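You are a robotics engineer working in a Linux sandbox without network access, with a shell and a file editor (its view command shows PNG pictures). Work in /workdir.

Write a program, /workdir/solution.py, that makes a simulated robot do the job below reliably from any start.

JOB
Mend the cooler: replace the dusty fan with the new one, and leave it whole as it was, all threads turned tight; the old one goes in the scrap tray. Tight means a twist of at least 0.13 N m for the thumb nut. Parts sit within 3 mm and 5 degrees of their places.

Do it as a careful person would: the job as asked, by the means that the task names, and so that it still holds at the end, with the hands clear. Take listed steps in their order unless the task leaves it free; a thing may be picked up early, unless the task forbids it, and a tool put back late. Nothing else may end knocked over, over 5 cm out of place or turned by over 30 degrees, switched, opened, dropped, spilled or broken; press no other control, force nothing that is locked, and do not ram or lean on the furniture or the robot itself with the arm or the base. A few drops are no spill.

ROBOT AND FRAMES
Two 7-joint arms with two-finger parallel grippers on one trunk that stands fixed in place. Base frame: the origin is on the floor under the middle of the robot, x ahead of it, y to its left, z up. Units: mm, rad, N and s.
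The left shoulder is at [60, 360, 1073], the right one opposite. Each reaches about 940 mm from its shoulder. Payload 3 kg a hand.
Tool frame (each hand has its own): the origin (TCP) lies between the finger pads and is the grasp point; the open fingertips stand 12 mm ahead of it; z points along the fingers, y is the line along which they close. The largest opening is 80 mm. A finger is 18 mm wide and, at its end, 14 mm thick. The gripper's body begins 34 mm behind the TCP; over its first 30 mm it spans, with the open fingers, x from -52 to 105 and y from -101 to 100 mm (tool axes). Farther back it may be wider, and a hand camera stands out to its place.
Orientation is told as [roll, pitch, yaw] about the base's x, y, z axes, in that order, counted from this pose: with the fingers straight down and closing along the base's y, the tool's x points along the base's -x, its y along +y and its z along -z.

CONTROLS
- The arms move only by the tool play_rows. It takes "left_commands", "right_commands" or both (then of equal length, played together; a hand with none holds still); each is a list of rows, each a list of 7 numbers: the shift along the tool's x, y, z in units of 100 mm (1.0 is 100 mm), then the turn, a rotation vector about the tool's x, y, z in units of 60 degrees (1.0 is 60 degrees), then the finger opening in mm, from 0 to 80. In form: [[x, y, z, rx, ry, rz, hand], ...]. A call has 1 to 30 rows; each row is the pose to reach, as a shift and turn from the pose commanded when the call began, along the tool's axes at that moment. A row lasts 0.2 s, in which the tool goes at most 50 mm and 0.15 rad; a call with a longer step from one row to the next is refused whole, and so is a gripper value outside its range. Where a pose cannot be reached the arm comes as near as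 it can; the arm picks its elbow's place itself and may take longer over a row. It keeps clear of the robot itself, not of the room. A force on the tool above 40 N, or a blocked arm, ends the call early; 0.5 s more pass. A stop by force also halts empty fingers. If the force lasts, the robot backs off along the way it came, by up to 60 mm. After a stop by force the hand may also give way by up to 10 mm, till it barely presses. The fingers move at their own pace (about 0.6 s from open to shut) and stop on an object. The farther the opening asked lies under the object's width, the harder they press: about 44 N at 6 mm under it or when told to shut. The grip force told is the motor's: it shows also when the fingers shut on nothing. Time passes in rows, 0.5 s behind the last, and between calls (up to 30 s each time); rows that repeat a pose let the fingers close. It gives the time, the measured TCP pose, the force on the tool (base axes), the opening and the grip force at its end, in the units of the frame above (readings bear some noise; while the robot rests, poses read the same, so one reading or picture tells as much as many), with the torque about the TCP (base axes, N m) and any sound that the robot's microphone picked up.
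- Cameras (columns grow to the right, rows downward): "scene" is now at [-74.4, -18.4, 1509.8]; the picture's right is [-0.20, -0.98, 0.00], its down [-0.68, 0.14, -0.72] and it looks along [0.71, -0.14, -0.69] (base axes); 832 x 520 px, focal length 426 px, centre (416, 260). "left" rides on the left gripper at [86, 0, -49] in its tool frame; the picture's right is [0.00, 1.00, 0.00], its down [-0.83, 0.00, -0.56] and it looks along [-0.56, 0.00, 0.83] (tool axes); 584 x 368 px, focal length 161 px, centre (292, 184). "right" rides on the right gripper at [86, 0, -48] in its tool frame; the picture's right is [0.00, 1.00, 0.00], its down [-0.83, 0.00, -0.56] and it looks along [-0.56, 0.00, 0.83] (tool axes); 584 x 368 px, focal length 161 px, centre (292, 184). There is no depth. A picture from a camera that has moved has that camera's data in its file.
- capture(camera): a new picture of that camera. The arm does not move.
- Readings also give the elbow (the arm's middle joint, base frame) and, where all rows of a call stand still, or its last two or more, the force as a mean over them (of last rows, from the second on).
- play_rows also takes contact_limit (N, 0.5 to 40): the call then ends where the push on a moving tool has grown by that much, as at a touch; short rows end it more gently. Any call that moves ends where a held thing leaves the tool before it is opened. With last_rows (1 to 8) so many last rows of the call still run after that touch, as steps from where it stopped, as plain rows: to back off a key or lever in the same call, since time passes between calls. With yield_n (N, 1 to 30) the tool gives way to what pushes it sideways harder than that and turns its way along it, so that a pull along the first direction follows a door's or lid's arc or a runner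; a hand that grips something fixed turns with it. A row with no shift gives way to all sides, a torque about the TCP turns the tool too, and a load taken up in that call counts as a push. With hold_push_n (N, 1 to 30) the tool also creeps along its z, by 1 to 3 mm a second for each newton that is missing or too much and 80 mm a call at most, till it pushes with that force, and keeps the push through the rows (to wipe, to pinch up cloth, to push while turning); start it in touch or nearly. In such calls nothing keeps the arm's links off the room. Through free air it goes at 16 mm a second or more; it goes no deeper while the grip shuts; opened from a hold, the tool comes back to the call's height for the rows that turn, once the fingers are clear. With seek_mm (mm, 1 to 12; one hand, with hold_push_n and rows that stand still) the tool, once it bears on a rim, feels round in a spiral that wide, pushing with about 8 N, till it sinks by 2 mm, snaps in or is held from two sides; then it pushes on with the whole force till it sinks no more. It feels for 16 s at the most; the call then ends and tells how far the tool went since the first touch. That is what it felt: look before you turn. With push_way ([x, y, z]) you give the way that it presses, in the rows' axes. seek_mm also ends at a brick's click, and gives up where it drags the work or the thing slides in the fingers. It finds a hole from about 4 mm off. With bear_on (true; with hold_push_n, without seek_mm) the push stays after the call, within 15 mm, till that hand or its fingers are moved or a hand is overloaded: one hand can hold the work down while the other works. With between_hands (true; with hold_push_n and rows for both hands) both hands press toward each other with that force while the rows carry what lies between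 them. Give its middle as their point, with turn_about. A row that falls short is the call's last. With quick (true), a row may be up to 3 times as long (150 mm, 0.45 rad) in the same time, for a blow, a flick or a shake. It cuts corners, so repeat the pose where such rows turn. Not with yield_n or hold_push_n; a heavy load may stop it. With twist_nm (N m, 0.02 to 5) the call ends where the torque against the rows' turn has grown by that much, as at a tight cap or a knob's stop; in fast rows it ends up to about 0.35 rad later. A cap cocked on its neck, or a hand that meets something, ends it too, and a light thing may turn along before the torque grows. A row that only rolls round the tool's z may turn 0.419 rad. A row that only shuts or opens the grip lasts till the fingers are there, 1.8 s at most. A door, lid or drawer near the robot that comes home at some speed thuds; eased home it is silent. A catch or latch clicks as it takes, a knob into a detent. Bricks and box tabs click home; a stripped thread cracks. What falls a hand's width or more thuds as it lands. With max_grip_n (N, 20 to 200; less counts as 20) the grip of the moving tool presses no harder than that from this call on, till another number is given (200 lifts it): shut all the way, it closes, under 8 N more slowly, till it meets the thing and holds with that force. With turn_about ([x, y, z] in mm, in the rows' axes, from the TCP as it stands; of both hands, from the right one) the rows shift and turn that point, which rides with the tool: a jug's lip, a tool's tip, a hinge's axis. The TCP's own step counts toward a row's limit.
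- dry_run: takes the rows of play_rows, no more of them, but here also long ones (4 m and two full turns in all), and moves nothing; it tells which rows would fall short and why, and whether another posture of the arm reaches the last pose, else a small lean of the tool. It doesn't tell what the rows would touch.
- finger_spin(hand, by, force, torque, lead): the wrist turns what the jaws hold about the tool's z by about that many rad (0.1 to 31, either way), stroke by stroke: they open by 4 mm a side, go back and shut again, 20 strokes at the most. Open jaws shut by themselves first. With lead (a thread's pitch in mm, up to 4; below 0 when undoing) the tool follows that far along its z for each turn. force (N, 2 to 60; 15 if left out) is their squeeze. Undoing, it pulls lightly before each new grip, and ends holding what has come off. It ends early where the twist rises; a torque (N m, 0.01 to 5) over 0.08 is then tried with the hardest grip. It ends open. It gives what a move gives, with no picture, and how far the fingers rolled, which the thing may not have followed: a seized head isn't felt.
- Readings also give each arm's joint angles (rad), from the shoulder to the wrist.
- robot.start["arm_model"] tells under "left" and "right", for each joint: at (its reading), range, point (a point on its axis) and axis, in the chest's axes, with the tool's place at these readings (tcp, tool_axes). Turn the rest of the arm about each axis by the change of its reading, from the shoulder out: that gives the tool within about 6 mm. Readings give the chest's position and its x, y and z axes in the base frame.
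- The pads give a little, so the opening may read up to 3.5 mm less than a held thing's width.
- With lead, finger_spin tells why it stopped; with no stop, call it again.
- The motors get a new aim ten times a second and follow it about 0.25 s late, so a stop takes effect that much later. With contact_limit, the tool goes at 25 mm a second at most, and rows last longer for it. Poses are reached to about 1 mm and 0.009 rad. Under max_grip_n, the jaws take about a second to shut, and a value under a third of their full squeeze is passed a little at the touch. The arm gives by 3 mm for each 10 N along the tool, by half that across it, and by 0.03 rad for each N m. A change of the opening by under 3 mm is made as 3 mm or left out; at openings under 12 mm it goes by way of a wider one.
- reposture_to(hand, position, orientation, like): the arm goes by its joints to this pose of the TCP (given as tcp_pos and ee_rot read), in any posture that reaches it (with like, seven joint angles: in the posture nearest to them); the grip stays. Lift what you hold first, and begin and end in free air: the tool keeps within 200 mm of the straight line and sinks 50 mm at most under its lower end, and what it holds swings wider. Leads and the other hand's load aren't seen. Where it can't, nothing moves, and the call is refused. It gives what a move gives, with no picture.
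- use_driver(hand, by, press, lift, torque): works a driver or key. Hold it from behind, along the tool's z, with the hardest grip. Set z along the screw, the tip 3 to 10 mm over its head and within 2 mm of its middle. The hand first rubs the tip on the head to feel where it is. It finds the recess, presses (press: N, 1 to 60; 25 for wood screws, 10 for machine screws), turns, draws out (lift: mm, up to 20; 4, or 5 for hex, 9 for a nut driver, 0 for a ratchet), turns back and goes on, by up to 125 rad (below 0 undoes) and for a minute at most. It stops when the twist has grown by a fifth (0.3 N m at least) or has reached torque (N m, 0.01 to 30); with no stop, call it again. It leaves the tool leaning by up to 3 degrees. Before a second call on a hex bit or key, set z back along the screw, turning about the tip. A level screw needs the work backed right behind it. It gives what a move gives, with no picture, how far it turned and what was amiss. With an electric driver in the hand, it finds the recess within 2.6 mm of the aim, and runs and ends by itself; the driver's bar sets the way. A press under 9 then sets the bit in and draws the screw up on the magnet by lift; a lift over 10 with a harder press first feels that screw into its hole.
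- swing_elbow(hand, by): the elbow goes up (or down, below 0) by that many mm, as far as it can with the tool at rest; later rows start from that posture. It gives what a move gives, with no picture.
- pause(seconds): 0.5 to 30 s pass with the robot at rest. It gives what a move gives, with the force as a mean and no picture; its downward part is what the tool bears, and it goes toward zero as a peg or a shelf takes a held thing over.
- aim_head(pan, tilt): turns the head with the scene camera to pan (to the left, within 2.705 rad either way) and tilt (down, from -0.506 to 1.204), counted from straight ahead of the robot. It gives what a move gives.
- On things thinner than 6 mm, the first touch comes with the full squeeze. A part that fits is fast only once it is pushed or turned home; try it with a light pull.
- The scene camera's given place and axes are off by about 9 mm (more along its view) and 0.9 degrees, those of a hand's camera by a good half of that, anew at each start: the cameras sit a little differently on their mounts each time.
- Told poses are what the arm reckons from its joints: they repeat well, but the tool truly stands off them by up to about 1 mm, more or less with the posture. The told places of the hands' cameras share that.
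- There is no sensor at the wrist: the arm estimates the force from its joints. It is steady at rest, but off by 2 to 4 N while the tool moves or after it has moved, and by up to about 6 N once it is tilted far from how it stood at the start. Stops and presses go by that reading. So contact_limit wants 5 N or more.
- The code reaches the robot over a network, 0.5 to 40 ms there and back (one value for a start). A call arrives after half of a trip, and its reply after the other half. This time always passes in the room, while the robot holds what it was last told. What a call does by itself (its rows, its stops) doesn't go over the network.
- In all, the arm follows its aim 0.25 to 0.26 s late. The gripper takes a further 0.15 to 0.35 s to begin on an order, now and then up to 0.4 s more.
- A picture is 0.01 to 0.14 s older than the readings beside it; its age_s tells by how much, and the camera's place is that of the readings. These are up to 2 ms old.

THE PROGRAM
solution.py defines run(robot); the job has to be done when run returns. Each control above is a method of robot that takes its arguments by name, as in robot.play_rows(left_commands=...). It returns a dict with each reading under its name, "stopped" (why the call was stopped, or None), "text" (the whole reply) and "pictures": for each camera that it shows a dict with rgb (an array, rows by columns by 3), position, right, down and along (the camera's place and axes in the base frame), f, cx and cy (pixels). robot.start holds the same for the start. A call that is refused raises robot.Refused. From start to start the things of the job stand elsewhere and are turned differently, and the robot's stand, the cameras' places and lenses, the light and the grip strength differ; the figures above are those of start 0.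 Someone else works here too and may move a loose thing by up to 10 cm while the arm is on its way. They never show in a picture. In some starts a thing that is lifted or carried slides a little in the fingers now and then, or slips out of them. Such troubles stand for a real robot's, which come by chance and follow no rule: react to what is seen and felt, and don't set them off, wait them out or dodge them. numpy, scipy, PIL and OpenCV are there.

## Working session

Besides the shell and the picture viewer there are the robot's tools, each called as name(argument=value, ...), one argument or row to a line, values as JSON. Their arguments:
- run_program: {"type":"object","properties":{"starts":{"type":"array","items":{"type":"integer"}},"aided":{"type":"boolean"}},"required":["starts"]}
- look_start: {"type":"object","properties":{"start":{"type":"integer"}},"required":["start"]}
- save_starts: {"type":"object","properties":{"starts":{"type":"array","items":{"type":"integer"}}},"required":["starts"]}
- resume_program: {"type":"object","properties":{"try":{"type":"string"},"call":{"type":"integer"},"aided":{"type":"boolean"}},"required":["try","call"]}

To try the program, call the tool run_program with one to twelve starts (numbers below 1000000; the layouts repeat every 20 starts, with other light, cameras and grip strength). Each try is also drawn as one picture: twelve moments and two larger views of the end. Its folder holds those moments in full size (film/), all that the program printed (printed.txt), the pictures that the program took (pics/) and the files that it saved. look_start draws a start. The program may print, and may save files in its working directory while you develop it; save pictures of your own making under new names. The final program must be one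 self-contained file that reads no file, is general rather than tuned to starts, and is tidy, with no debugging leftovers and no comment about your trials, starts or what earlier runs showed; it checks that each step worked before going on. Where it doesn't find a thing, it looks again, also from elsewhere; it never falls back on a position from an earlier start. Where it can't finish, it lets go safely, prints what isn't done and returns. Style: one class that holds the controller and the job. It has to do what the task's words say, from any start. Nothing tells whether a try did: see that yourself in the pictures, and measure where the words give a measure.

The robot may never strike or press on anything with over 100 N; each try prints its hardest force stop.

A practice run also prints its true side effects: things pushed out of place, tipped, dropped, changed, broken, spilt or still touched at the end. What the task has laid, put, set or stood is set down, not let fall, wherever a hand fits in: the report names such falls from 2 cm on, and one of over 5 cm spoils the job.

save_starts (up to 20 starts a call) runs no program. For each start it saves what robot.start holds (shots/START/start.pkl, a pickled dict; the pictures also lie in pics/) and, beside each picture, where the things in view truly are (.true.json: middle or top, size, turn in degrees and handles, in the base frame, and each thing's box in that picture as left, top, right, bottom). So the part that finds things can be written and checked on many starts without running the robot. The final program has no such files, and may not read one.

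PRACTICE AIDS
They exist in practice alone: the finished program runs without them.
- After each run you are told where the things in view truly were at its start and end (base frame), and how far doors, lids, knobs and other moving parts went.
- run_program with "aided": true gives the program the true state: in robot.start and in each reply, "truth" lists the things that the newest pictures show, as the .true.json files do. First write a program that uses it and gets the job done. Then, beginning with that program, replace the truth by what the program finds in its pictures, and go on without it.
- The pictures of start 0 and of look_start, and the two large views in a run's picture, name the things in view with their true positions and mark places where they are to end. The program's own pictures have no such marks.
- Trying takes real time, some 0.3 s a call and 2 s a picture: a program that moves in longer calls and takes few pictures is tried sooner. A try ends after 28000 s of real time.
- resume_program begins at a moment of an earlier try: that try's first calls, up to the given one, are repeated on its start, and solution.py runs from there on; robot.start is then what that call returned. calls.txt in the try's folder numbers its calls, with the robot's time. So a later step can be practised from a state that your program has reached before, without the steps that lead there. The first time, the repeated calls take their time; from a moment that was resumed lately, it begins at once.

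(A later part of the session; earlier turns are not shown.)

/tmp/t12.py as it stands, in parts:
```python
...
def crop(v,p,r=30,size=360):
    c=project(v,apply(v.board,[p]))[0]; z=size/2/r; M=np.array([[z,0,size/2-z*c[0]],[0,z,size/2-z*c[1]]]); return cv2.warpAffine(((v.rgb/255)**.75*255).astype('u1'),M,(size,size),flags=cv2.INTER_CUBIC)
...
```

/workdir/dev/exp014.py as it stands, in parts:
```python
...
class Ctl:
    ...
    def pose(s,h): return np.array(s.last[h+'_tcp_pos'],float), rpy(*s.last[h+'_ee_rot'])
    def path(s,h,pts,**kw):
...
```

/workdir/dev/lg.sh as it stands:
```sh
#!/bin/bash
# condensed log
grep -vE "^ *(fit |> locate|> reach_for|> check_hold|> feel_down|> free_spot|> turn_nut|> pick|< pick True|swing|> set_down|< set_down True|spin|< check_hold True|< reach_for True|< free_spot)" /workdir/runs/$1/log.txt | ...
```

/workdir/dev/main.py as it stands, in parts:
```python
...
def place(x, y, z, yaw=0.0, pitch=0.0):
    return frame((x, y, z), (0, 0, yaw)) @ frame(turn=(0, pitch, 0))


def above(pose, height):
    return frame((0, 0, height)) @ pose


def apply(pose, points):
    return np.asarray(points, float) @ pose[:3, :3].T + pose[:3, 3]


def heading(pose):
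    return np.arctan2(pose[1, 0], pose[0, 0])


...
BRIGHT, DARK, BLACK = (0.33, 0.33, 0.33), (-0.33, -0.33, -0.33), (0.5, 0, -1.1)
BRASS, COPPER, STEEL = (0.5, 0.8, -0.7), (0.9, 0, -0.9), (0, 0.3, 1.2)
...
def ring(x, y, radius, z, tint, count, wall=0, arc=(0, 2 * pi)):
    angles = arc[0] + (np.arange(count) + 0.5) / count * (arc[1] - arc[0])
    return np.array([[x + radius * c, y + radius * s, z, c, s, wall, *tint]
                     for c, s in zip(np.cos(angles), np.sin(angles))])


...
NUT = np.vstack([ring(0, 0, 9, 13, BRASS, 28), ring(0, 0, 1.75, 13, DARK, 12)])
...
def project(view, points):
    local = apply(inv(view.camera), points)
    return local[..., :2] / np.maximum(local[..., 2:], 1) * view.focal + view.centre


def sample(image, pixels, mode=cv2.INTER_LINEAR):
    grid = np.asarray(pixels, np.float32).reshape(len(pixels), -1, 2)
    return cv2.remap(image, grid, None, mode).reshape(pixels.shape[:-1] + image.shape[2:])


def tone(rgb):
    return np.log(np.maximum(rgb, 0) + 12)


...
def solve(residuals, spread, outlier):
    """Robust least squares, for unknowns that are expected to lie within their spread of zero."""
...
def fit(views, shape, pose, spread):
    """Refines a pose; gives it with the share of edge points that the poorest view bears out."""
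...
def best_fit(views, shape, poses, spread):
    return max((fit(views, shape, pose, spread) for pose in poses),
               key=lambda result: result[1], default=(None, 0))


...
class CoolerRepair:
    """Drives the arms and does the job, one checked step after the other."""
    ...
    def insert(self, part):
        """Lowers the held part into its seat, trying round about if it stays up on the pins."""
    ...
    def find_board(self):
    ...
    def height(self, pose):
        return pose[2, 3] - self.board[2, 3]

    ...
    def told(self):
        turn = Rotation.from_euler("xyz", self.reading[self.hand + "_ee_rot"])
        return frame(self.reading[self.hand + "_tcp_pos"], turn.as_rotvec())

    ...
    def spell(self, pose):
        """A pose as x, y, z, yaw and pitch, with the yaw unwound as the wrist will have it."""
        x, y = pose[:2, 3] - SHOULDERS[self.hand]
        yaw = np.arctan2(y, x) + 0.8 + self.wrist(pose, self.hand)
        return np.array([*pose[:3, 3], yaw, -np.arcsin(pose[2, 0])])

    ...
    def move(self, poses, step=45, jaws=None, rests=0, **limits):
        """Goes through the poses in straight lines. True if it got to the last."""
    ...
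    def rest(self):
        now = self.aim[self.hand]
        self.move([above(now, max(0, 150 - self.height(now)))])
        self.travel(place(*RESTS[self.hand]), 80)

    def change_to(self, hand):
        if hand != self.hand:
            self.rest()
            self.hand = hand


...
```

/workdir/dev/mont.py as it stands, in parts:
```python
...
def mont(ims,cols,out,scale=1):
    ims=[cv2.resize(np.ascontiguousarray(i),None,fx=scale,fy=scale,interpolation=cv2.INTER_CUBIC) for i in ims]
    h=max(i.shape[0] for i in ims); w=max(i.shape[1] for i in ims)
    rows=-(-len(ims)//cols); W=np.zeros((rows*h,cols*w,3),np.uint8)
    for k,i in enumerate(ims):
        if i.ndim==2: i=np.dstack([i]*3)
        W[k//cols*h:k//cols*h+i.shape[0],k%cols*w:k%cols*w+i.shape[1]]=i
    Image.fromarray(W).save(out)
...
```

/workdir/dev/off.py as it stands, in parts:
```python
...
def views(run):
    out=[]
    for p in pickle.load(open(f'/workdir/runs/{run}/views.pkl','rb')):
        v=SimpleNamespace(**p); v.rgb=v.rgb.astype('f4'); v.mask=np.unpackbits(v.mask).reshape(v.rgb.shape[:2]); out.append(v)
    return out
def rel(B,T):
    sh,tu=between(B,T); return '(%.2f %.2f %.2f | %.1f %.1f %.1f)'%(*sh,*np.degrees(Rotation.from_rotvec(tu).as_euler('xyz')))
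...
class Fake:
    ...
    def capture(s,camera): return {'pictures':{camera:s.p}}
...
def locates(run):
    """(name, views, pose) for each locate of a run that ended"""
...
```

```bash
cd /workdir && for s in 27 31 34; do echo == $s; dev/lg.sh 021_start$s 130 | grep -vE "find_board|calibrate" | sed -n '5,200p' | cut -c1-110 | awk '/> (take_off|scrap|put_on|hunt|lay_aside|insert)|False|!!|< hunt|feel_down/' ; done
```

```text
== 27
> take_off left thumb nut t=50
> lay_aside left thumb nut t=177
< feel_down -0.60 ('(0.3 109.5 13.6 | -0.1 0.1 89.8)', [-1.3, -0.1, -1.0], 16.8)
> take_off right thumb nut t=191
> lay_aside right thumb nut t=321
< feel_down 0.90 ('(100.9 80.9 15.9 | -0.1 -0.5 89.8)', [-2.4, -0.6, -0.9], 16.5)
> take_off clamp bar t=334
< check_hold False (4.9, 52.7, '(0.0 -0.5 30.0 | -0.2 0.4 0.1)')
< pick False 
> lay_aside clamp bar t=367
< feel_down -0.70 ('(-59.3 140.5 16.8 | -0.1 0.3 90.1)', [-2.6, 0.2, -0.8], 4.9)
> take_off heat pipe t=380
> lay_aside heat pipe t=400
< feel_down -1.32 ('(-152.9 -25.6 19.6 | 0.3 0.2 89.6)', [-2.7, 0.3, -0.1], 8.4)
> scrap dusty fan t=413
< feel_down 0.62 ('(14.8 -267.8 19.6 | 0.1 0.4 0.2)', [-1.6, -0.2, -1.6], 52.8)
> put_on new fan t=456
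> insert new fan t=476
< feel_down -0.43 ('(-28.5 -94.4 28.2 | 0.3 0.3 0.2)', [-0.8, 0.0, -0.1], 52.8)
> put_on heat pipe t=496
> hunt heat pipe view [0] t=505
< hunt  ('(-174.0 -76.0 -0.0 | -0.6 0.0 0.4)', [])
> insert heat pipe t=531
!! call 298 stopped in row 3 (right hand): the held thing left the tool; the commanded pose is now the measure
< insert False 
> lay_aside heat pipe t=532
> insert heat pipe t=548
< feel_down -0.05 ('(27.2 -25.5 35.2 | -0.1 -0.2 89.7)', [0.3, 0.1, -0.7], 8.4)
> put_on clamp bar t=563
> insert clamp bar t=582
< feel_down 0.93 ('(-0.2 0.5 48.1 | 0.1 0.3 90.0)', [-2.8, -1.3, 0.1], 4.9)
> put_on right thumb nut t=598
> insert right thumb nut t=617
< feel_down 9.65 ('(-0.1 -30.0 62.3 | 0.0 0.1 90.0)', [-1.8, -0.2, -0.5], 16.2)
< feel_down 9.75 ('(0.5 -29.8 62.4 | 0.2 0.2 90.2)', [-6.6, -0.3, -0.6], 16.2)
< feel_down 9.75 ('(0.3 -29.7 62.4 | 0.1 0.1 89.8)', [-1.7, -0.5, -1.4], 16.2)
< feel_down 9.65 ('(-0.4 -29.7 62.3 | -0.2 -0.2 90.2)', [0.4, -3.2, -1.6], 16.2)
< feel_down 10.05 ('(-0.7 -30.0 62.7 | -0.4 -0.1 90.2)', [1.9, -1.2, -0.8], 16.2)
< feel_down 10.25 ('(-0.5 -30.2 62.9 | 0.2 0.0 89.7)', [3.5, 1.6, -1.9], 16.2)
< feel_down 9.85 ('(-0.2 -30.4 62.5 | 0.1 0.0 90.2)', [-2.2, -1.1, 0.7], 16.2)
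< feel_down 9.75 ('(0.2 -29.9 62.4 | 0.3 0.0 90.0)', [-3.3, -0.7, -1.7], 16.2)
< feel_down 9.75 ('(0.1 -29.7 62.4 | 0.1 0.2 89.8)', [-3.0, -0.9, -0.4], 16.2)
< feel_down 9.75 ('(0.0 -29.5 62.4 | 0.3 0.3 90.1)', [-3.6, -2.0, 1.0], 16.2)
< feel_down 9.85 ('(-0.4 -29.4 62.5 | -0.2 0.3 90.1)', [-1.3, 0.2, -0.7], 16.2)
< feel_down 9.85 ('(-0.2 -29.7 62.5 | -0.1 0.1 89.8)', [-0.2, -0.2, -0.8], 16.2)
< feel_down 9.85 ('(-0.6 -29.8 62.5 | -0.3 0.3 90.0)', [-1.0, 0.2, -3.5], 16.2)
< feel_down 9.75 ('(-0.6 -30.1 62.4 | -0.2 0.0 89.7)', [-0.7, 0.1, -0.7], 16.2)
< feel_down 9.75 ('(-0.4 -30.5 62.4 | -0.4 -0.3 90.5)', [-1.2, 1.1, -1.1], 16.2)
< feel_down 9.85 ('(-0.3 -30.5 62.5 | -0.1 0.1 89.8)', [-1.3, 0.7, -2.7], 16.2)
< feel_down 9.85 ('(-0.1 -30.6 62.5 | -0.3 -0.4 90.2)', [-4.0, 0.6, -1.9], 16.2)
< feel_down 9.85 ('(0.2 -30.5 62.5 | 0.2 -0.1 90.1)', [-4.7, 1.2, -2.0], 16.2)
< feel_down 9.95 ('(0.2 -30.4 62.6 | 0.1 0.0 90.2)', [-3.1, -0.3, -0.6], 16.2)
< insert False 
> lay_aside right thumb nut t=710
< feel_down 9.25 ('(-162.0 -29.8 23.6 | 0.1 0.0 90.2)', [-3.9, 0.4, -1.0], 16.2)
< set_down False 
!! call 496 stopped in row 5 (right hand): the held thing left the tool; the commanded pose is now the measure
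< set_down False 
> insert right thumb nut t=735
< feel_down 0.37 ('(-0.3 -29.7 53.4 | 0.1 0.4 90.4)', [-1.6, -1.4, -1.2], 16.5)
> put_on left thumb nut t=886
> insert left thumb nut t=906
!! call 580 stopped in row 4 (right hand): the held thing left the tool; the commanded pose is now the measure
< insert False 
> lay_aside left thumb nut t=907
> hunt left thumb nut view [0] t=912
< hunt  ('(1.0 98.5 -0.1 | -0.0 -0.0 0.0)', [])
> insert left thumb nut t=926
< feel_down -0.19 ('(-0.1 30.5 52.4 | 0.0 -0.2 90.1)', [-2.5, -0.9, 0.2], 16.5)
> scrap dusty fan t=1088
== 31
> take_off left thumb nut t=48
> lay_aside left thumb nut t=172
< feel_down -0.20 ('(0.1 119.3 14.0 | -0.2 0.1 90.0)', [0.3, 0.8, 1.2], 16.9)
> take_off right thumb nut t=184
> lay_aside right thumb nut t=309
!! call 115 stopped in row 10 (right hand): the held thing left the tool; the commanded pose is now the measur
< set_down False 
> hunt right thumb nut view [0] t=318
< hunt  ('(-83.9 -29.3 14.0 | -0.0 -0.0 -0.0)', [])
> lay_aside right thumb nut t=333
< feel_down 0.01 ('(-160.0 -30.0 13.3 | 0.1 0.0 45.0)', [1.1, 1.4, 1.4], 16.9)
> take_off clamp bar t=346
> lay_aside clamp bar t=366
< feel_down -0.40 ('(-149.1 60.2 17.5 | 0.0 -0.1 90.1)', [1.5, 2.1, 3.4], 4.9)
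> take_off heat pipe t=379
> lay_aside heat pipe t=398
!! call 194 stopped in row 17 (right hand): the held thing left the tool; the commanded pose is now the measur
< set_down False 
> scrap dusty fan t=412
< feel_down 0.86 ('(16.4 -267.7 19.7 | 0.1 0.2 0.5)', [-0.1, 2.0, 2.5], 53.0)
> put_on new fan t=454
> insert new fan t=472
< feel_down 0.01 ('(-28.1 -94.1 28.6 | -0.3 0.1 -0.0)', [1.7, -0.1, 2.5], 53.0)
> put_on heat pipe t=492
> insert heat pipe t=508
< feel_down -0.29 ('(27.8 -26.3 35.0 | -0.0 -0.2 90.0)', [0.6, 1.1, 2.5], 8.6)
> put_on clamp bar t=524
> insert clamp bar t=542
< feel_down 0.78 ('(0.2 0.5 48.8 | -0.0 -0.2 90.0)', [0.6, 1.1, 2.5], 4.9)
> put_on right thumb nut t=559
> insert right thumb nut t=578
< feel_down 0.08 ('(0.1 -29.9 52.7 | 0.1 -0.1 90.0)', [0.9, 0.1, 1.7], 16.6)
> put_on left thumb nut t=714
> insert left thumb nut t=734
< feel_down 0.57 ('(0.3 29.4 53.5 | -0.2 0.1 90.2)', [1.7, 1.5, 2.4], 16.6)
> scrap dusty fan t=897
== 34
> take_off left thumb nut t=50
> lay_aside left thumb nut t=178
< feel_down -0.30 ('(-10.3 110.0 14.0 | -0.2 0.2 90.1)', [-0.6, 0.0, 0.4], 16.6)
> take_off right thumb nut t=191
> lay_aside right thumb nut t=322
< feel_down -0.40 ('(60.2 110.7 13.9 | -0.1 0.2 90.1)', [0.1, -0.3, 0.8], 16.6)
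> take_off clamp bar t=335
> lay_aside clamp bar t=356
!! call 142 stopped in row 6 (right hand): the held thing left the tool; the commanded pose is now the measure
< set_down False 
> hunt clamp bar view [0] t=362
< hunt  ('(-30.1 -4.9 14.2 | 0.0 -0.1 21.5)', [])
> lay_aside clamp bar t=379
< feel_down -0.52 ('(-150.2 -0.3 20.8 | -0.0 0.1 21.6)', [-0.2, -0.5, 2.3], 20.6)
> take_off heat pipe t=395
> lay_aside heat pipe t=416
< feel_down -1.25 ('(-93.0 144.7 19.8 | 0.2 0.4 90.0)', [-1.1, 1.0, -2.2], 8.2)
> scrap dusty fan t=430
< feel_down -0.20 ('(15.4 -267.4 18.9 | 0.1 0.1 -0.0)', [-1.3, -0.4, 0.8], 52.9)
> put_on new fan t=472
> insert new fan t=493
< feel_down -0.30 ('(-27.1 -94.1 28.8 | 0.0 0.0 0.2)', [0.4, -0.1, 0.0], 52.9)
> put_on heat pipe t=512
> insert heat pipe t=532
< feel_down -0.20 ('(27.6 -26.5 35.0 | 0.2 -0.3 89.9)', [-0.7, -1.1, 1.4], 8.2)
> put_on clamp bar t=548
> insert clamp bar t=569
< feel_down 0.86 ('(0.6 0.9 48.1 | -0.3 0.0 90.5)', [-1.0, -1.3, 0.8], 4.8)
> put_on right thumb nut t=585
> insert right thumb nut t=605
< feel_down 0.29 ('(0.0 -29.6 53.0 | -0.1 -0.3 90.0)', [0.4, 1.0, -0.3], 16.6)
> put_on left thumb nut t=755
> insert left thumb nut t=775
< feel_down 0.41 ('(0.1 30.4 52.9 | 0.1 0.1 90.1)', [-1.2, -0.3, 0.3], 16.6)
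> scrap dusty fan t=960
```

```bash
cd /workdir && for d in runs/0{1[0-9],2[0-9]}_start*; do [ -f $d/log.txt ] || continue; awk -v d=$(basename $d) '/> (lay_aside|insert|scrap)/{ctx=$0; gsub(/^ +/,"",ctx)} /< feel_down/{g=$3+0; if((g>1.7||g<-1.9) && ctx!=last){print d, ctx, $3, $NF; last=ctx}} /held thing left/{print d, ctx, "SLIP row", $7}' $d/log.txt; done | cut -c1-120 | head -90
```

```text
015_start0 > insert clamp bar t=511 13.74 4.8)
015_start1 > scrap dusty fan t=353 27.01 53.1)
015_start1 > lay_aside dusty fan t=378 17.12 53.1)
015_start13 > insert clamp bar t=522 14.13 4.6)
015_start13 > insert clamp bar t=585 2.12 4.6)
015_start13 > insert clamp bar t=618 1.82 4.6)
015_start13 > insert clamp bar t=639 13.43 4.6)
015_start13 > insert clamp bar t=705 14.47 4.6)
015_start13 > insert clamp bar t=752 14.04 4.6)
015_start2 > scrap dusty fan t=394 2.02 53.0)
015_start2 > insert clamp bar t=540 13.82 4.8)
015_start2 > insert clamp bar t=587 1.98 4.8)
015_start2 > insert clamp bar t=607 15.02 4.8)
015_start2 > insert clamp bar t=666 1.95 4.8)
015_start2 > insert clamp bar t=686 14.27 4.8)
015_start2 > insert clamp bar t=745 14.68 4.8)
015_start2 > insert clamp bar t=790 14.65 4.8)
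017_start3 > lay_aside clamp bar t=332 5.70 4.6)
017_start3 > insert clamp bar t=494 SLIP row 6
020_start19 > insert new fan t=620 SLIP row 19
021_start20 > scrap dusty fan t=391 4.39 52.8)
021_start20 > insert new fan t=450 4.76 52.8)
021_start27 > insert heat pipe t=531 SLIP row 3
021_start27 > insert right thumb nut t=617 9.65 16.2)
021_start27 > lay_aside right thumb nut t=710 9.25 16.2)
021_start27 > lay_aside right thumb nut t=710 SLIP row 5
021_start27 > insert left thumb nut t=906 SLIP row 4
021_start29 > lay_aside heat pipe t=369 -2.12 8.3)
021_start31 > lay_aside right thumb nut t=309 SLIP row 10
021_start31 > lay_aside heat pipe t=398 SLIP row 17
021_start34 > lay_aside clamp bar t=356 SLIP row 6
```

```bash
cd /workdir && ls -d runs/019* runs/020* | tr '\n' ' '; echo; for d in runs/019* runs/020*; do grep -A1 "DROP ('.*nut" $d/log.txt | grep truth | sed "s|^ *|$(basename $d) |" | cut -c1-150; done; cat /tmp/t12.py | head -20
```

```text
runs/019_start14 runs/019_start15 runs/019_start19 runs/019_start7 runs/020_start14 runs/020_start15 runs/020_start19 runs/020_start7 
019_start14 truth [([-0.0, 82.2, 5.4], 184.0, 0), ([-0.0, -30.8, 40.4], 0.0, 0)]
019_start14 truth [([-0.0, 82.2, 5.4], 184.0, 0), ([54.0, 78.2, 5.4], -9.0, 0)]
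019_start15 truth [([-1.2, 50.3, 26.0], -30.0, 0), ([-0.2, -29.7, 41.0], 0.0, 0)]
019_start19 truth [([-1.9, 83.9, 5.6], -34.0, 0), ([-0.9, -30.1, 40.6], 0.0, 0)]
019_start19 truth [([-1.9, 83.9, 5.6], -34.0, 0), ([-27.9, 21.9, 19.6], 120.0, 0)]
019_start7 truth [([-5.0, 101.7, 5.7], -15.0, 0), ([-0.0, -29.3, 40.7], 0.0, 0)]
019_start7 truth [([-5.0, 101.7, 5.7], -15.0, 0), ([77.0, 20.7, 5.7], 193.0, 180)]
020_start14 truth [([12.0, 339.2, 8.3], 1.0, 90), ([0.0, -30.8, 40.3], 0.0, 0)]
020_start15 truth [([1.9, 75.4, 9.0], -66.0, 96), ([-0.1, -29.6, 41.0], 0.0, 0)]
020_start19 truth [([0.1, 82.9, 5.2], 177.0, 0), ([-0.9, -30.1, 40.2], 0.0, 0)]
020_start19 truth [([0.1, 82.9, 5.2], 177.0, 0), ([38.1, 85.9, 8.2], 31.0, 90)]
020_start19 truth [([4.1, 118.9, 8.2], 95.0, 90), ([37.1, 87.9, 8.2], 26.0, 90)]
020_start7 truth [([-1.1, 86.7, 5.8], 173.0, 0), ([-0.1, -29.3, 40.8], 0.0, 0)]
020_start7 truth [([-1.1, 86.7, 5.8], 173.0, 0), ([65.9, 67.7, 8.8], 18.0, 90)]
import sys; sys.path.insert(0,'/workdir/dev')
from off import *
def crop(v,p,r=30,size=360):
    c=project(v,apply(v.board,[p]))[0]; z=size/2/r; M=np.array([[z,0,size/2-z*c[0]],[0,z,size/2-z*c[1]]]); return cv2.warpAffine(((v.rgb/255)**.75*255).astype('u1'),M,(size,size),flags=cv2.INTER_CUBIC)
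if __name__=='__main__':
  ims=[]
  V=views('019_start7'); ims+=[crop(v,(77,20,6)) for v in V[-2:]]
  V=views('019_start14'); ims+=[crop(v,(54,78,6)) for v in V[-2:]]
  V=views('019_start15'); ims+=[crop(v,(-1,50,26),40) for v in V[-2:]]
  V=views('019_start19'); ims+=[crop(v,(58,41,13),70) for v in V[-2:]]
  mont(ims,4,'v/d.png')
```

```bash
cd /workdir && cat > /tmp/a2.py <<'E'
import sys; sys.path.insert(0,'/workdir/dev')
from off import *
import glob,os
ims=[]
for d in sorted(glob.glob('/workdir/runs/021_*')):
    run=os.path.basename(d); L=locates(run)
    l=[x for x in L if x.name=='thumb nut' and x.x[2]<3][0]; v=l.views[1]
    def col(v,P):
        c=tone(sample(v.rgb,project(v,np.array(P))[None])[0]); c=np.median(c,0); return '(%.2f %.2f |%.1f)'%(c[0]-c[1],c[1]-c[2],c[1])
    top=apply(l.pose,ring(0,0,6,13,BRASS,12)[:,:3]); 
    dirn=v.camera[:3,3]-l.pose[:3,3]; a=np.arctan2(dirn[1],dirn[0])
    side=l.pose[:3,3]+ring(0,0,9,7,BRASS,8,arc=(a-1,a+1))[:,:3]
    tab=l.pose[:3,3]+ring(0,0,22,0,BRASS,8,arc=(a-1,a+1))[:,:3]
    p=[x for x in L if x.name=='heat pipe'][0]; f=[x for x in L if x.name=='dusty fan'][0]
    print(run[9:],'top',col(v,top),'side',col(v,side),'table',col(v,tab),'copper',col(p.views[1],apply(p.pose,ring(0,0,8,12,BRASS,12)[:,:3])),'hub',col(f.views[1],apply(f.pose,ring(0,0,5,11,BRASS,12)[:,:3])))
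    ims.append(v.rgb.astype('u1')[100:300,190:400])
mont(ims,6,'/workdir/v/a2.png',1.1)
E
python /tmp/a2.py
```

```text
20 top (0.22 0.84 |5.3) side (0.24 0.90 |4.1) table (-0.01 0.04 |4.8) copper (0.26 0.37 |5.3) hub (0.23 0.40 |4.6)
22 top (0.21 0.90 |5.0) side (0.21 0.96 |4.0) table (-0.05 0.06 |4.6) copper (0.33 0.49 |4.9) hub (0.20 0.43 |4.4)
24 top (0.20 0.80 |4.9) side (0.20 0.82 |3.9) table (-0.04 -0.01 |4.5) copper (0.31 0.42 |4.9) hub (0.21 0.34 |4.3)
25 top (0.28 0.97 |4.7) side (0.22 0.88 |4.0) table (-0.02 0.08 |4.5) copper (0.33 0.50 |4.9) hub (0.22 0.44 |4.5)
27 top (0.27 0.88 |4.9) side (0.23 0.95 |4.0) table (0.00 0.09 |4.5) copper (0.33 0.45 |5.1) hub (0.25 0.44 |4.5)
29 top (0.29 0.93 |4.9) side (0.26 0.86 |4.1) table (0.00 0.06 |4.6) copper (0.33 0.48 |5.0) hub (0.25 0.43 |4.4)
30 top (0.26 0.87 |5.0) side (0.25 0.87 |4.0) table (0.01 0.05 |4.6) copper (0.28 0.38 |5.3) hub (0.26 0.43 |4.6)
31 top (0.27 0.93 |4.8) side (0.23 0.88 |4.0) table (-0.01 0.03 |4.6) copper (0.32 0.49 |4.9) hub (0.24 0.40 |4.3)
32 top (0.29 0.95 |4.6) side (0.22 0.91 |3.8) table (0.00 0.06 |4.4) copper (0.31 0.47 |5.0) hub (0.23 0.43 |4.4)
34 top (0.23 0.82 |5.0) side (0.23 0.92 |3.9) table (-0.01 0.02 |4.5) copper (0.29 0.38 |5.2) hub (0.23 0.41 |4.4)
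35 top (0.27 0.93 |4.8) side (0.24 0.84 |3.9) table (0.01 0.07 |4.4) copper (0.31 0.45 |5.2) hub (0.25 0.43 |4.5)
39 top (0.29 0.92 |4.8) side (0.23 0.86 |3.9) table (0.03 0.09 |4.4) copper (0.33 0.48 |5.0) hub (0.24 0.45 |4.3)
```

View /workdir/v/a2.png

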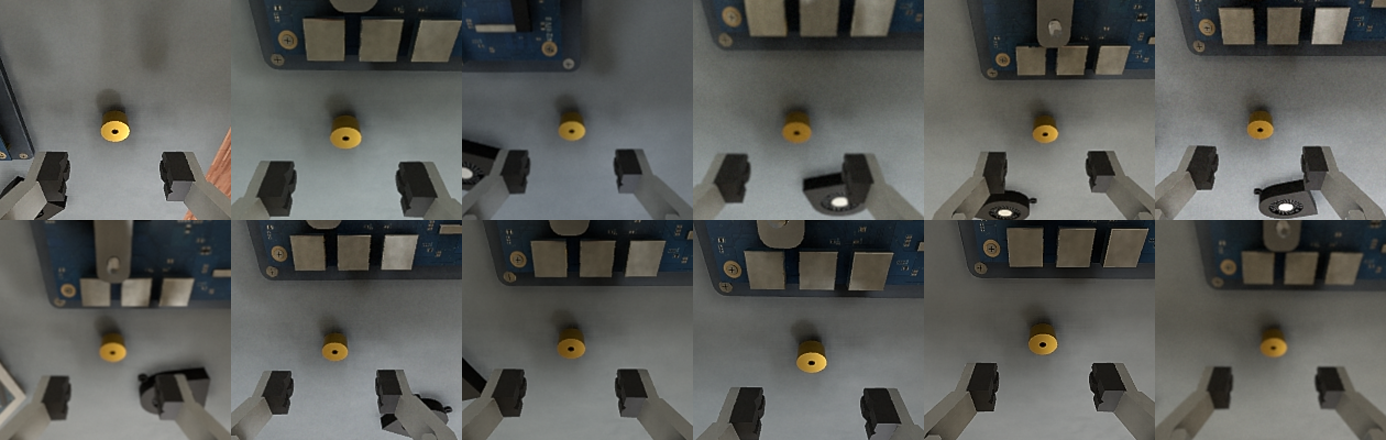

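```bash
cd /workdir && cp dev/main.py dev/main_021.py && (cat dev/main.py; cat <<'E'

def run(robot):
    c = CoolerRepair(robot); c.hand = "left"; c.change_to("right"); c.find_board()
    for yaw, y in ((pi/2, 150), (-0.0, 200)):
      for p in (0, 35, 45, 55, 65, 75, -15, -22, -30) if yaw else (45, 60):
        yy = y if p >= 0 else 260
        pose = c.board @ place(-100 if yaw else -120, yy, 15, yaw, np.radians(p))
        c.move([above(c.aim[c.hand], 40), above(pose, 70)], jaws=18, rests=2)
        ok = c.move([above(pose, -8)], step=3, contact_limit=7)
        print(round(yaw,1), p, 'tcp height %.1f' % c.height(c.told()), 'pitch %.1f' % np.degrees(c.spell(c.told())[4]), np.round(c.reading['right_joint angles'],1).tolist(), c.reading['right_elbow'], (c.reading['stopped'] or '')[:50])
        if p == 65: robot.capture(camera='scene')
    c.move([above(c.aim[c.hand], 60)]); c.rest()
E
) > solution.py
```

```text
(no output)
```

run_program(
  starts=[13],
)

```text
start 13: the program ran to its end; ended at 102 s after 37 calls; force stops 1, the hardest at 40 N; side effects: none; picture: runs/022_start13/film.png
truly, at the start (base frame, mm): new fan middle [580.0, -202.0, 746.0], turned -143.0 degrees; copper heat pipe middle [498.0, -131.0, 762.0], turned -90.0 degrees; clamp bar middle [490.0, -78.0, 777.0], turned -90.0 degrees; thumb nut middle [490.0, -48.0, 781.0], turned -90.0 degrees; thumb nut middle [490.0, -108.0, 781.0], turned -90.0 degrees; dusty fan middle [454.0, -172.0, 760.0], turned -90.0 degrees; scrap tray top [497.0, -345.0, 744.0], turned -90.0 degrees; plug block middle [487.0, 265.0, 750.0], turned -82.0 degrees; scrap tray middle [497.0, -345.0, 751.0], turned -90.0 degrees; rubber foot middle [417.0, 265.0, 746.0], turned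 -81.0 degrees; battery cover middle [437.0, 345.0, 750.0], turned 2.0 degrees; rubber foot middle [357.0, 265.0, 746.0], turned -95.0 degrees; leaflet middle [755.0, -259.0, 873.0], turned -87.0 degrees
truly, at the end (base frame, mm): new fan middle [580.0, -202.0, 746.0], turned -143.0 degrees; copper heat pipe middle [498.0, -131.0, 762.0], turned -90.0 degrees; clamp bar middle [490.0, -78.0, 777.0], turned -90.0 degrees; thumb nut middle [490.0, -48.0, 781.0], turned -90.0 degrees; thumb nut middle [490.0, -108.0, 781.0], turned -90.0 degrees; dusty fan middle [454.0, -172.0, 760.0], turned -90.0 degrees; scrap tray top [497.0, -345.0, 744.0], turned -90.0 degrees; scrap tray middle [497.0, -345.0, 751.0], turned -90.0 degrees; battery cover middle [437.0, 345.0, 750.0], turned 2.0 degrees; battery cell middle [345.0, 450.0, 753.0], turned -180.0 degrees; leaflet middle [755.0, -259.0, 873.0], turned -87.0 degrees; protection board middle [392.0, 550.0, 753.0], turned -90.0 degrees; rubber foot middle [417.0, 265.0, 746.0], turned -81.0 degrees; rubber foot middle [357.0, 265.0, 746.0], turned -95.0 degrees; plug block middle [487.0, 265.0, 750.0], turned -82.0 degrees; cell holder middle [353.0, 550.0, 745.0], turned -90.0 degrees
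1.6 0 tcp height 12.0 pitch 0.2 [0.5, 0.7, 0.4, 2.1, -0.6, 0.4, -0.2] [272.1, -216.7, 1277.0] stopped in row 27 (right hand): the force on the t
1.6 35 tcp height 14.7 pitch 35.2 [0.7, 0.8, 0.3, 1.7, -0.6, 1.3, -0.2] [258.1, -150.9, 1226.9] stopped in row 25 (right hand): the force on the t
1.6 45 tcp height 14.6 pitch 45.2 [0.8, 0.9, 0.3, 1.5, -0.6, 1.5, -0.2] [252.9, -127.0, 1196.9] stopped in row 26 (right hand): the force on the t
1.6 55 tcp height 16.2 pitch 54.8 [0.9, 1.1, 0.3, 1.3, -0.6, 1.7, -0.2] [244.0, -104.9, 1160.9] stopped in row 26 (right hand): the force on the t
1.6 65 tcp height 27.5 pitch 65.1 [1.0, 1.2, 0.2, 1.1, -0.6, 2.0, -0.3] [231.2, -86.0, 1120.9] stopped in row 21 (right hand): the force on the t
1.6 75 tcp height 38.1 pitch 75.1 [1.0, 1.3, 0.2, 0.9, -0.6, 2.2, -0.4] [213.9, -72.0, 1069.0] stopped in row 18 (right hand): the force on the t
1.6 -15 tcp height 13.8 pitch -14.7 [0.6, 0.8, 0.4, 1.9, -0.5, 0.3, -0.3] [281.0, -181.9, 1235.0] stopped in row 26 (right hand): the force on the t
1.6 -22 tcp height 14.5 pitch -21.9 [0.5, 0.8, 0.4, 2.0, -0.5, 0.1, -0.4] [291.2, -191.0, 1231.0] stopped in row 27 (right hand): the force on the t
1.6 -30 tcp height 14.6 pitch -29.5 [0.4, 0.9, 0.5, 2.0, -0.4, -0.1, -0.4] [306.0, -201.7, 1218.9] stopped in row 27 (right hand): the force on the t
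-0.0 45 tcp height 14.8 pitch 45.1 [0.6, 0.9, 0.2, 1.6, 0.4, 1.2, 0.6] [288.9, -166.9, 1202.0] stopped in row 27 (right hand): the force on the t
-0.0 60 tcp height 22.3 pitch 59.8 [0.6, 1.1, 0.3, 1.4, 0.4, 1.5, 0.6] [313.0, -171.0, 1157.0] stopped in row 24 (right hand): the force on the t
```

```bash
cd /workdir && cat > /tmp/a3.py <<'E'
import sys; sys.path.insert(0,'/workdir/dev'); sys.path.insert(0,'/tmp')
from off import *
import glob,os
from t12 import crop
UP=np.vstack([ring(0,0,9,10.5,BRASS,28),ring(0,0,1.75,13,DARK,12)])
qs=[]
for d in sorted(glob.glob('/workdir/runs/021_*')):
    for l in locates(os.path.basename(d)):
        if l.name=='thumb nut' and l.x[2]<25:
            a=fit(l.views,NUT,l.pose,(5,5,2,.002,.002,1e-4))[1]; b=max(fit(l.views,UP,above(l.pose,z),(5,5,2,.002,.002,1e-4))[1] for z in (0,2.5)); qs.append((a,b))
qs=np.array(qs); print(len(qs),'upright q',np.percentile(qs[:,0],[0,5,25,50]),'as upended',np.percentile(qs[:,1],[50,95,100]),'min diff',(qs[:,0]-qs[:,1]).min())
ims=[]
for run,p in (('019_start7',(77,20.7,6)),('020_start15',(2,75,9)),('020_start19',(37,88,8)),('020_start19',(4,119,8)),('020_start7',(66,68,9)),('020_start14',(12,339,8))):
    V=views(run); out=[]
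    for i,v in enumerate(V):
        if not v.truth: continue
        ok=any('nut' in t['name'] and 'centre' in t and t['tilt']>60 and norm(np.array(t['centre'])-v.board[:3,3]-p)<4 for t in v.truth)
        d=norm(v.camera[:3,3]-v.board[:3,3]-p)
        if ok: out.append((round(d),i))
    out.sort(); print(run,out[:6])
    ims+=[crop(V[i],p,22,220) for _,i in out[:3]]
    if run=='019_start7':
        vs=[V[i] for _,i in out[:2]]; P=V[-1].board@place(77,20.7,0)
        for S in (NUT,UP): 
            r=best_fit(vs,S,[above(P,z) for z in (0,-2.5)],(5,5,2,.002,.002,1e-4)); print(rel(V[-1].board,r[0]),r[1])
mont(ims,6,'/workdir/v/a3.png')
E
python /tmp/a3.py
```

```text
52 upright q [0.6  0.88 0.93 0.95] as upended [0.68 0.75 0.75] min diff 0.125
019_start7 [(136, 29), (146, 30), (246, 31)]
(76.78 19.70 -3.49 | 0.0 0.0 0.0) 0.7
(76.53 19.75 -0.54 | 0.0 0.1 0.0) 0.975
020_start15 [(124, 15), (131, 35), (132, 16), (132, 30), (132, 40), (139, 25)]
020_start19 [(62, 79), (70, 133), (71, 84), (87, 110), (89, 78), (90, 76)]
020_start19 [(139, 134), (140, 153), (141, 143), (147, 148), (156, 144), (158, 135)]
020_start7 []
020_start14 [(314, 17), (314, 30), (314, 39), (315, 34), (318, 31), (319, 41)]
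```

View /workdir/v/a3.png

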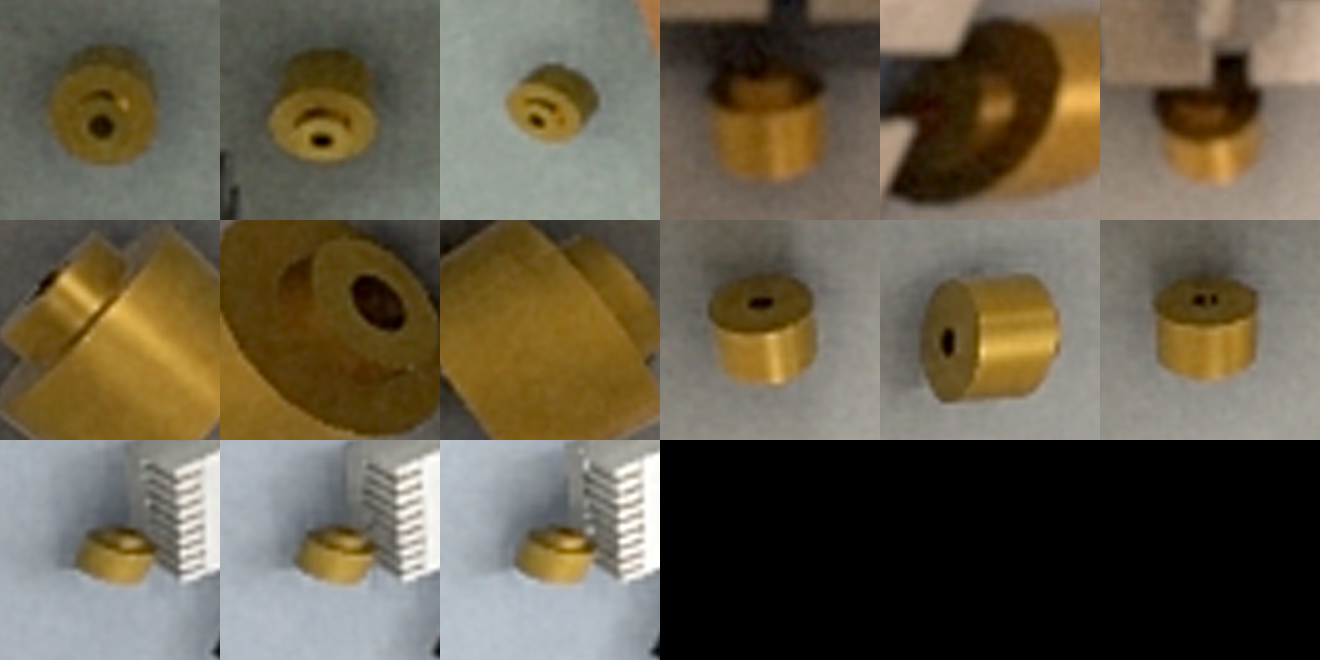

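```bash
cd /workdir && cat > /tmp/a4.py <<'E'
import sys; sys.path.insert(0,'/workdir/dev'); sys.path.insert(0,'/tmp')
from off import *
import glob,os,time
from t12 import crop
LYING=np.array([(x,r*np.cos(a),9+r*np.sin(a)) for x,r in ((-5.25,9),(5.25,9),(7.75,4.3)) for a in np.arange(24)*pi/12])
WAYS=ring(0,0,1,0,DARK,32)[:,:2].T
def brass_patches(view):
    red,green,blue=np.moveaxis(tone(cv2.resize(view.rgb,None,fx=3,fy=3)),2,0)
    brass=cv2.GaussianBlur(green-blue-abs(red-green),(0,0),1.5)>TH
    brass=cv2.morphologyEx(brass.astype(np.uint8),cv2.MORPH_OPEN,np.ones((9,9)))
    return [(c[:,0]-1)/3 for c in cv2.findContours(brass,cv2.RETR_EXTERNAL,cv2.CHAIN_APPROX_NONE)[0]]
def fit_lying(views,pose):
    extents=[]
    for view in views:
        middle=project(view,apply(pose,(0,0,9)))
        extents.append((min(brass_patches(view),key=lambda patch:norm(patch.mean(0)-middle))@WAYS).max(0))
    res=[]
    for yaw in np.arange(8)*pi/4:
        start=place(*pose[:3,3],yaw)
        def residuals(x):
            hull=apply(start@place(*x[:5]),LYING)
            return np.concatenate([(project(view,hull)@WAYS).max(0)+x[5]-e for view,e in zip(views,extents)])
        for outlier in (10,0.7):
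            x=solve(residuals,(10,10,10,.5,.15,.5),outlier); 
            if outlier>1: start=start@place(*x[:5])
        r=residuals(x)
        res.append((np.mean(1/(1+(r/.5)**2)),start@place(*x[:5]),x[5]))
    return sorted(res,key=lambda r:-r[0])
if __name__=='__main__':
  ims=[]
  for TH in (.25,.33):
    for run,p,ids in (('020_start15',(2,75,9),[[15,16],[35,30],[15,25,40]]),('020_start19',(37,88,8),[[79,133],[84,110],[78,76]]),('020_start19',(4,119,8),[[134,153],[143,148]]),('019_start7',(77,20.7,6),[[29,30]])):
        V=views(run); B=V[-1].board
        for idx in ids:
            vs=[V[i] for i in idx]; t=time.time(); R=fit_lying(vs,B@place(p[0]+3,p[1]-3,0))
            other=next((r for r in R if r[1][:3,0]@R[0][1][:3,0]<.8),None)
            print(TH,run,idx,rel(B,R[0][1]),'q %.2f grow %.2f'%(R[0][0],R[0][2]),'| 2nd %.2f'%other[0] if other else '', 'yaw %.0f'%np.degrees(heading(other[1])) if other else '','%.1fs'%(time.time()-t))
            if TH==.25:
              for v in vs[:2]:
                im=crop(v,p,34,220); c=project(v,apply(v.board,[p]))[0]; z=220/2/34
                for q in brass_patches(v): cv2.polylines(im,[((q-c)*z+110).round().astype(np.int32)],True,(0,255,0))
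                for q in project(v,apply(R[0][1],LYING)): cv2.circle(im,tuple(((q-c)*z+110).round().astype(int).tolist()),1,(255,0,255),-1)
                ims.append(im)
  mont(ims,6,'/workdir/v/a3.png')
E
python /tmp/a4.py
```

```text
0.25 020_start15 [15, 16] (-2.78 74.43 3.39 | -0.2 38.3 28.7) q 0.55 grow -2.83 | 2nd 0.55 yaw -151 0.1s
0.25 020_start15 [35, 30] (0.70 71.80 2.42 | 4.8 48.7 84.2) q 0.59 grow -2.13 | 2nd 0.59 yaw -96 0.1s
0.25 020_start15 [15, 25, 40] (2.05 75.74 0.83 | -0.1 -6.9 -90.5) q 0.57 grow -2.10 | 2nd 0.56 yaw -158 0.1s
0.25 020_start19 [79, 133] (38.89 88.75 -0.35 | 0.0 -3.0 -153.4) q 0.67 grow -1.01 | 2nd 0.58 yaw 27 0.1s
0.25 020_start19 [84, 110] (12.94 137.21 -41.64 | 13.1 33.6 -61.9) q 0.14 grow 0.98 | 2nd 0.12 yaw -141 0.1s
0.25 020_start19 [78, 76] (39.34 88.06 -2.08 | 0.0 -4.9 -155.6) q 0.61 grow -1.07 | 2nd 0.52 yaw 41 0.1s
0.25 020_start19 [134, 153] (5.18 117.77 -0.57 | 0.0 3.1 95.1) q 0.82 grow -0.86 | 2nd 0.81 yaw -85 0.1s
0.25 020_start19 [143, 148] (5.07 117.05 -0.76 | 0.0 -6.2 -85.5) q 0.90 grow -0.83 | 2nd 0.90 yaw 95 0.1s
0.25 019_start7 [29, 30] (75.10 21.88 -3.23 | -1.4 16.2 -60.8) q 0.59 grow 0.13 | 2nd 0.59 yaw 119 0.1s
0.33 020_start15 [15, 16] (-2.79 74.81 2.76 | 1.2 -37.7 -153.1) q 0.54 grow -3.17 | 2nd 0.52 yaw 24 0.1s
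0.33 020_start15 [35, 30] (-1.84 80.20 -15.58 | 27.7 55.8 119.1) q 0.40 grow -0.24 | 2nd 0.32 yaw -29 0.1s
0.33 020_start15 [15, 25, 40] (2.01 75.87 0.92 | 0.0 -6.3 -91.5) q 0.57 grow -2.53 | 2nd 0.56 yaw 25 0.1s
0.33 020_start19 [79, 133] (38.85 88.73 -0.31 | 0.0 -3.0 -153.3) q 0.63 grow -1.43 | 2nd 0.55 yaw 26 0.1s
0.33 020_start19 [84, 110] (17.31 134.74 -48.64 | 2.6 3.2 -141.3) q 0.12 grow 0.62 | 2nd 0.10 yaw 37 0.1s
0.33 020_start19 [78, 76] (39.52 87.96 -2.46 | 0.0 -4.7 -155.5) q 0.60 grow -1.35 | 2nd 0.51 yaw 41 0.1s
0.33 020_start19 [134, 153] (5.21 117.95 -0.70 | 0.0 2.7 95.4) q 0.78 grow -1.20 | 2nd 0.78 yaw -85 0.1s
0.33 020_start19 [143, 148] (5.04 117.00 -0.63 | -0.0 -6.1 -85.5) q 0.90 grow -1.21 | 2nd 0.90 yaw 95 0.1s
0.33 019_start7 [29, 30] (75.83 22.29 -3.47 | 0.0 17.7 -69.0) q 0.61 grow -0.30 | 2nd 0.61 yaw 111 0.1s
```

View /workdir/v/a3.png

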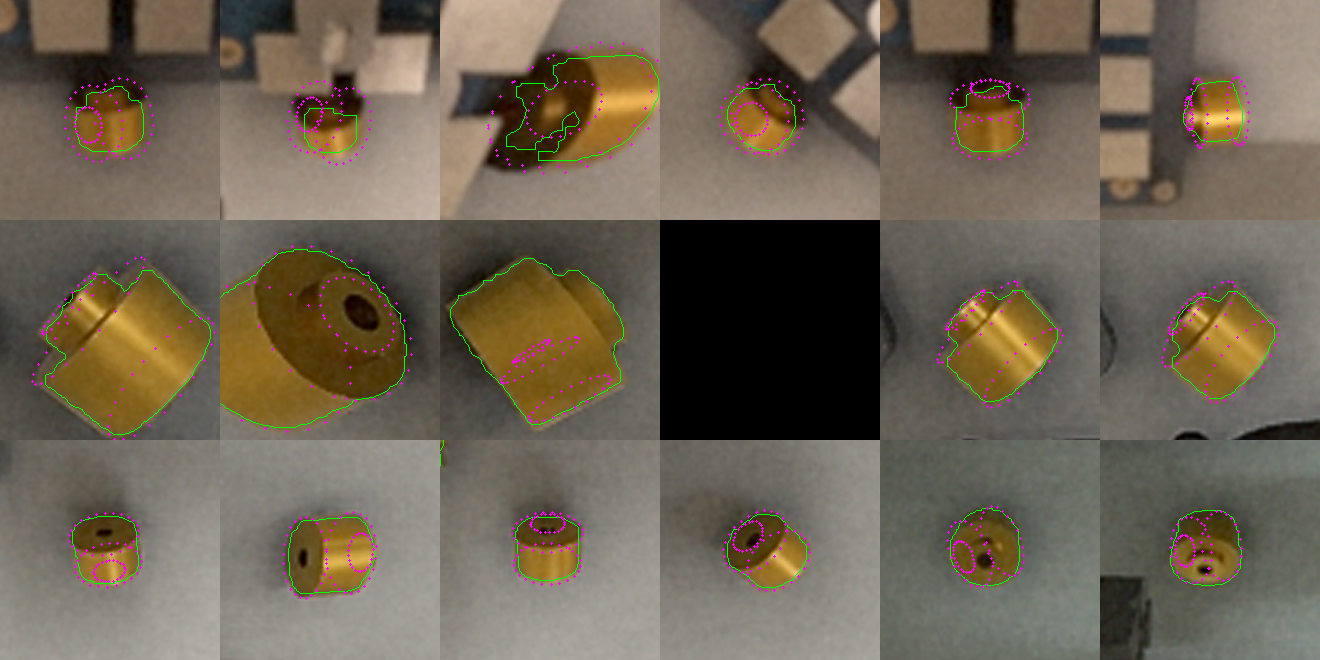

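```bash
cd /workdir && sed -n 308,326p dev/main.py; for d in runs/021_*; do grep -A1 "> check_hold" $d/log.txt | grep -v "^--" | paste - - | awk -v d=${d#runs/021_} '{n=$3 $4; printf "%s:%s ", substr(n,1,7), $NF} END{print d}'; done; grep -A2 "> check_hold clamp" runs/021_start27/log.txt | cut -c1-120
```

```text
        self.aim, self.jaws = {}, {}
        for self.hand in SHOULDERS:
            self.adopt_reading()
        self.mount = {hand: np.eye(4) for hand in SHOULDERS}
        self.board, self.load = place(0, 0, TABLE_GUESS), None
        self.room = self.tall = self.map_centre = None
        self.load_width, self.failed_grips = 0, []

        self.nuts = [thing(f"{side} thumb nut", NUT, NUT_GRIPS, place(0, y, 34),
                           np.arange(8) * pi / 4, top=13, seat_gap=24, catch=4.3, play=1.3,
                           thread=4.3)
                     for side, y in (("left", 30), ("right", -30))]
        self.bar = thing("clamp bar", BAR, BAR_GRIPS, place(0, 0, 30), (0, pi), seat_gap=20,
                         catch=12.4, play=1.3)
        self.pipe = thing("heat pipe", PIPE, PIPE_GRIPS, place(0, 0, 14), top=16, seat_gap=13.5,
                          catch=4, rock=0.03)
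        self.old_fan = thing("dusty fan", OLD_FAN, FAN_GRIPS, place(-36, -94, 14), seat_gap=66)
        self.new_fan = thing("new fan", NEW_FAN, FAN_GRIPS, self.old_fan.seat, seat_gap=66,
                             catch=9, play=0.8)
leftthu:0.96 rightth:1.00 clampba:0.71 heatpip:0.72 dustyfa:0.87 newfan:0.85 heatpip:0.89 clampba:0.86 rightth:1.00 leftthu:1.00 start20
leftthu:0.92 rightth:0.96 clampba:0.42 heatpip:0.72 dustyfa:0.86 newfan:0.90 heatpip:0.65 clampba:0.88 rightth:0.96 leftthu:0.96 start22
leftthu:0.81 rightth:0.88 clampba:0.53 heatpip:0.80 dustyfa:0.86 newfan:0.93 heatpip:0.92 clampba:0.88 rightth:0.89 leftthu:1.00 start24
leftthu:0.93 rightth:0.96 clampba:0.45 heatpip:0.70 dustyfa:0.82 newfan:0.90 heatpip:0.86 clampba:0.92 rightth:0.89 leftthu:0.89 start25
leftthu:1.00 rightth:0.93 clampba:0.60 clampba:0.53 heatpip:0.88 dustyfa:0.88 newfan:0.94 heatpip:0.87 heatpip:0.88 clampba:1.00 rightth:1.00 rightth:0.96 leftthu:1.00 leftthu:1.00 start27
leftthu:0.89 rightth:0.81 clampba:0.60 heatpip:0.74 dustyfa:0.91 newfan:0.94 heatpip:0.92 clampba:0.86 rightth:0.96 leftthu:0.93 start29
leftthu:0.93 rightth:0.88 clampba:0.53 heatpip:0.81 dustyfa:0.90 newfan:0.95 heatpip:0.90 clampba:0.91 rightth:0.92 leftthu:0.96 start30
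leftthu:0.93 rightth:0.96 rightth:0.96 clampba:0.62 heatpip:0.80 dustyfa:0.91 newfan:0.91 heatpip:0.94 clampba:0.84 rightth:0.93 leftthu:1.00 start31
leftthu:0.93 rightth:0.96 clampba:0.62 heatpip:0.80 dustyfa:0.84 newfan:0.94 heatpip:0.89 clampba:0.82 rightth:1.00 leftthu:1.00 start32
leftthu:0.96 rightth:1.00 clampba:0.43 clampba:0.55 heatpip:0.80 dustyfa:0.82 newfan:0.76 heatpip:0.87 clampba:0.86 rightth:0.96 leftthu:1.00 start34
leftthu:1.00 rightth:0.96 clampba:0.54 heatpip:0.71 dustyfa:0.88 newfan:0.91 heatpip:0.87 clampba:0.83 rightth:0.89 leftthu:1.00 start35
leftthu:0.89 rightth:0.85 clampba:0.47 heatpip:0.85 dustyfa:0.84 newfan:0.88 heatpip:0.86 clampba:0.91 rightth:0.96 leftthu:0.93 start39
     > check_hold clamp bar t=352
       fit [26] (-0.2 -3.2 30.0 | -0.2 0.4 0.5) q 0.60
     < check_hold False (4.9, 52.7, '(0.0 -0.5 30.0 | -0.2 0.4 0.1)')
--
     > check_hold clamp bar t=365
       fit [29] (0.3 -0.2 30.0 | -0.3 -0.1 0.6) q 0.53
     < check_hold True (4.9, 53.4, '(0.4 -0.3 30.0 | -0.3 -0.1 0.2)')
--
     > check_hold clamp bar t=580
       fit [71] (-59.6 139.3 0.2 | 0.1 -0.0 0.4) q 1.00
     < check_hold True (4.9, 53.2, '(-59.6 139.7 0.2 | 0.1 0.0 0.4)')
```

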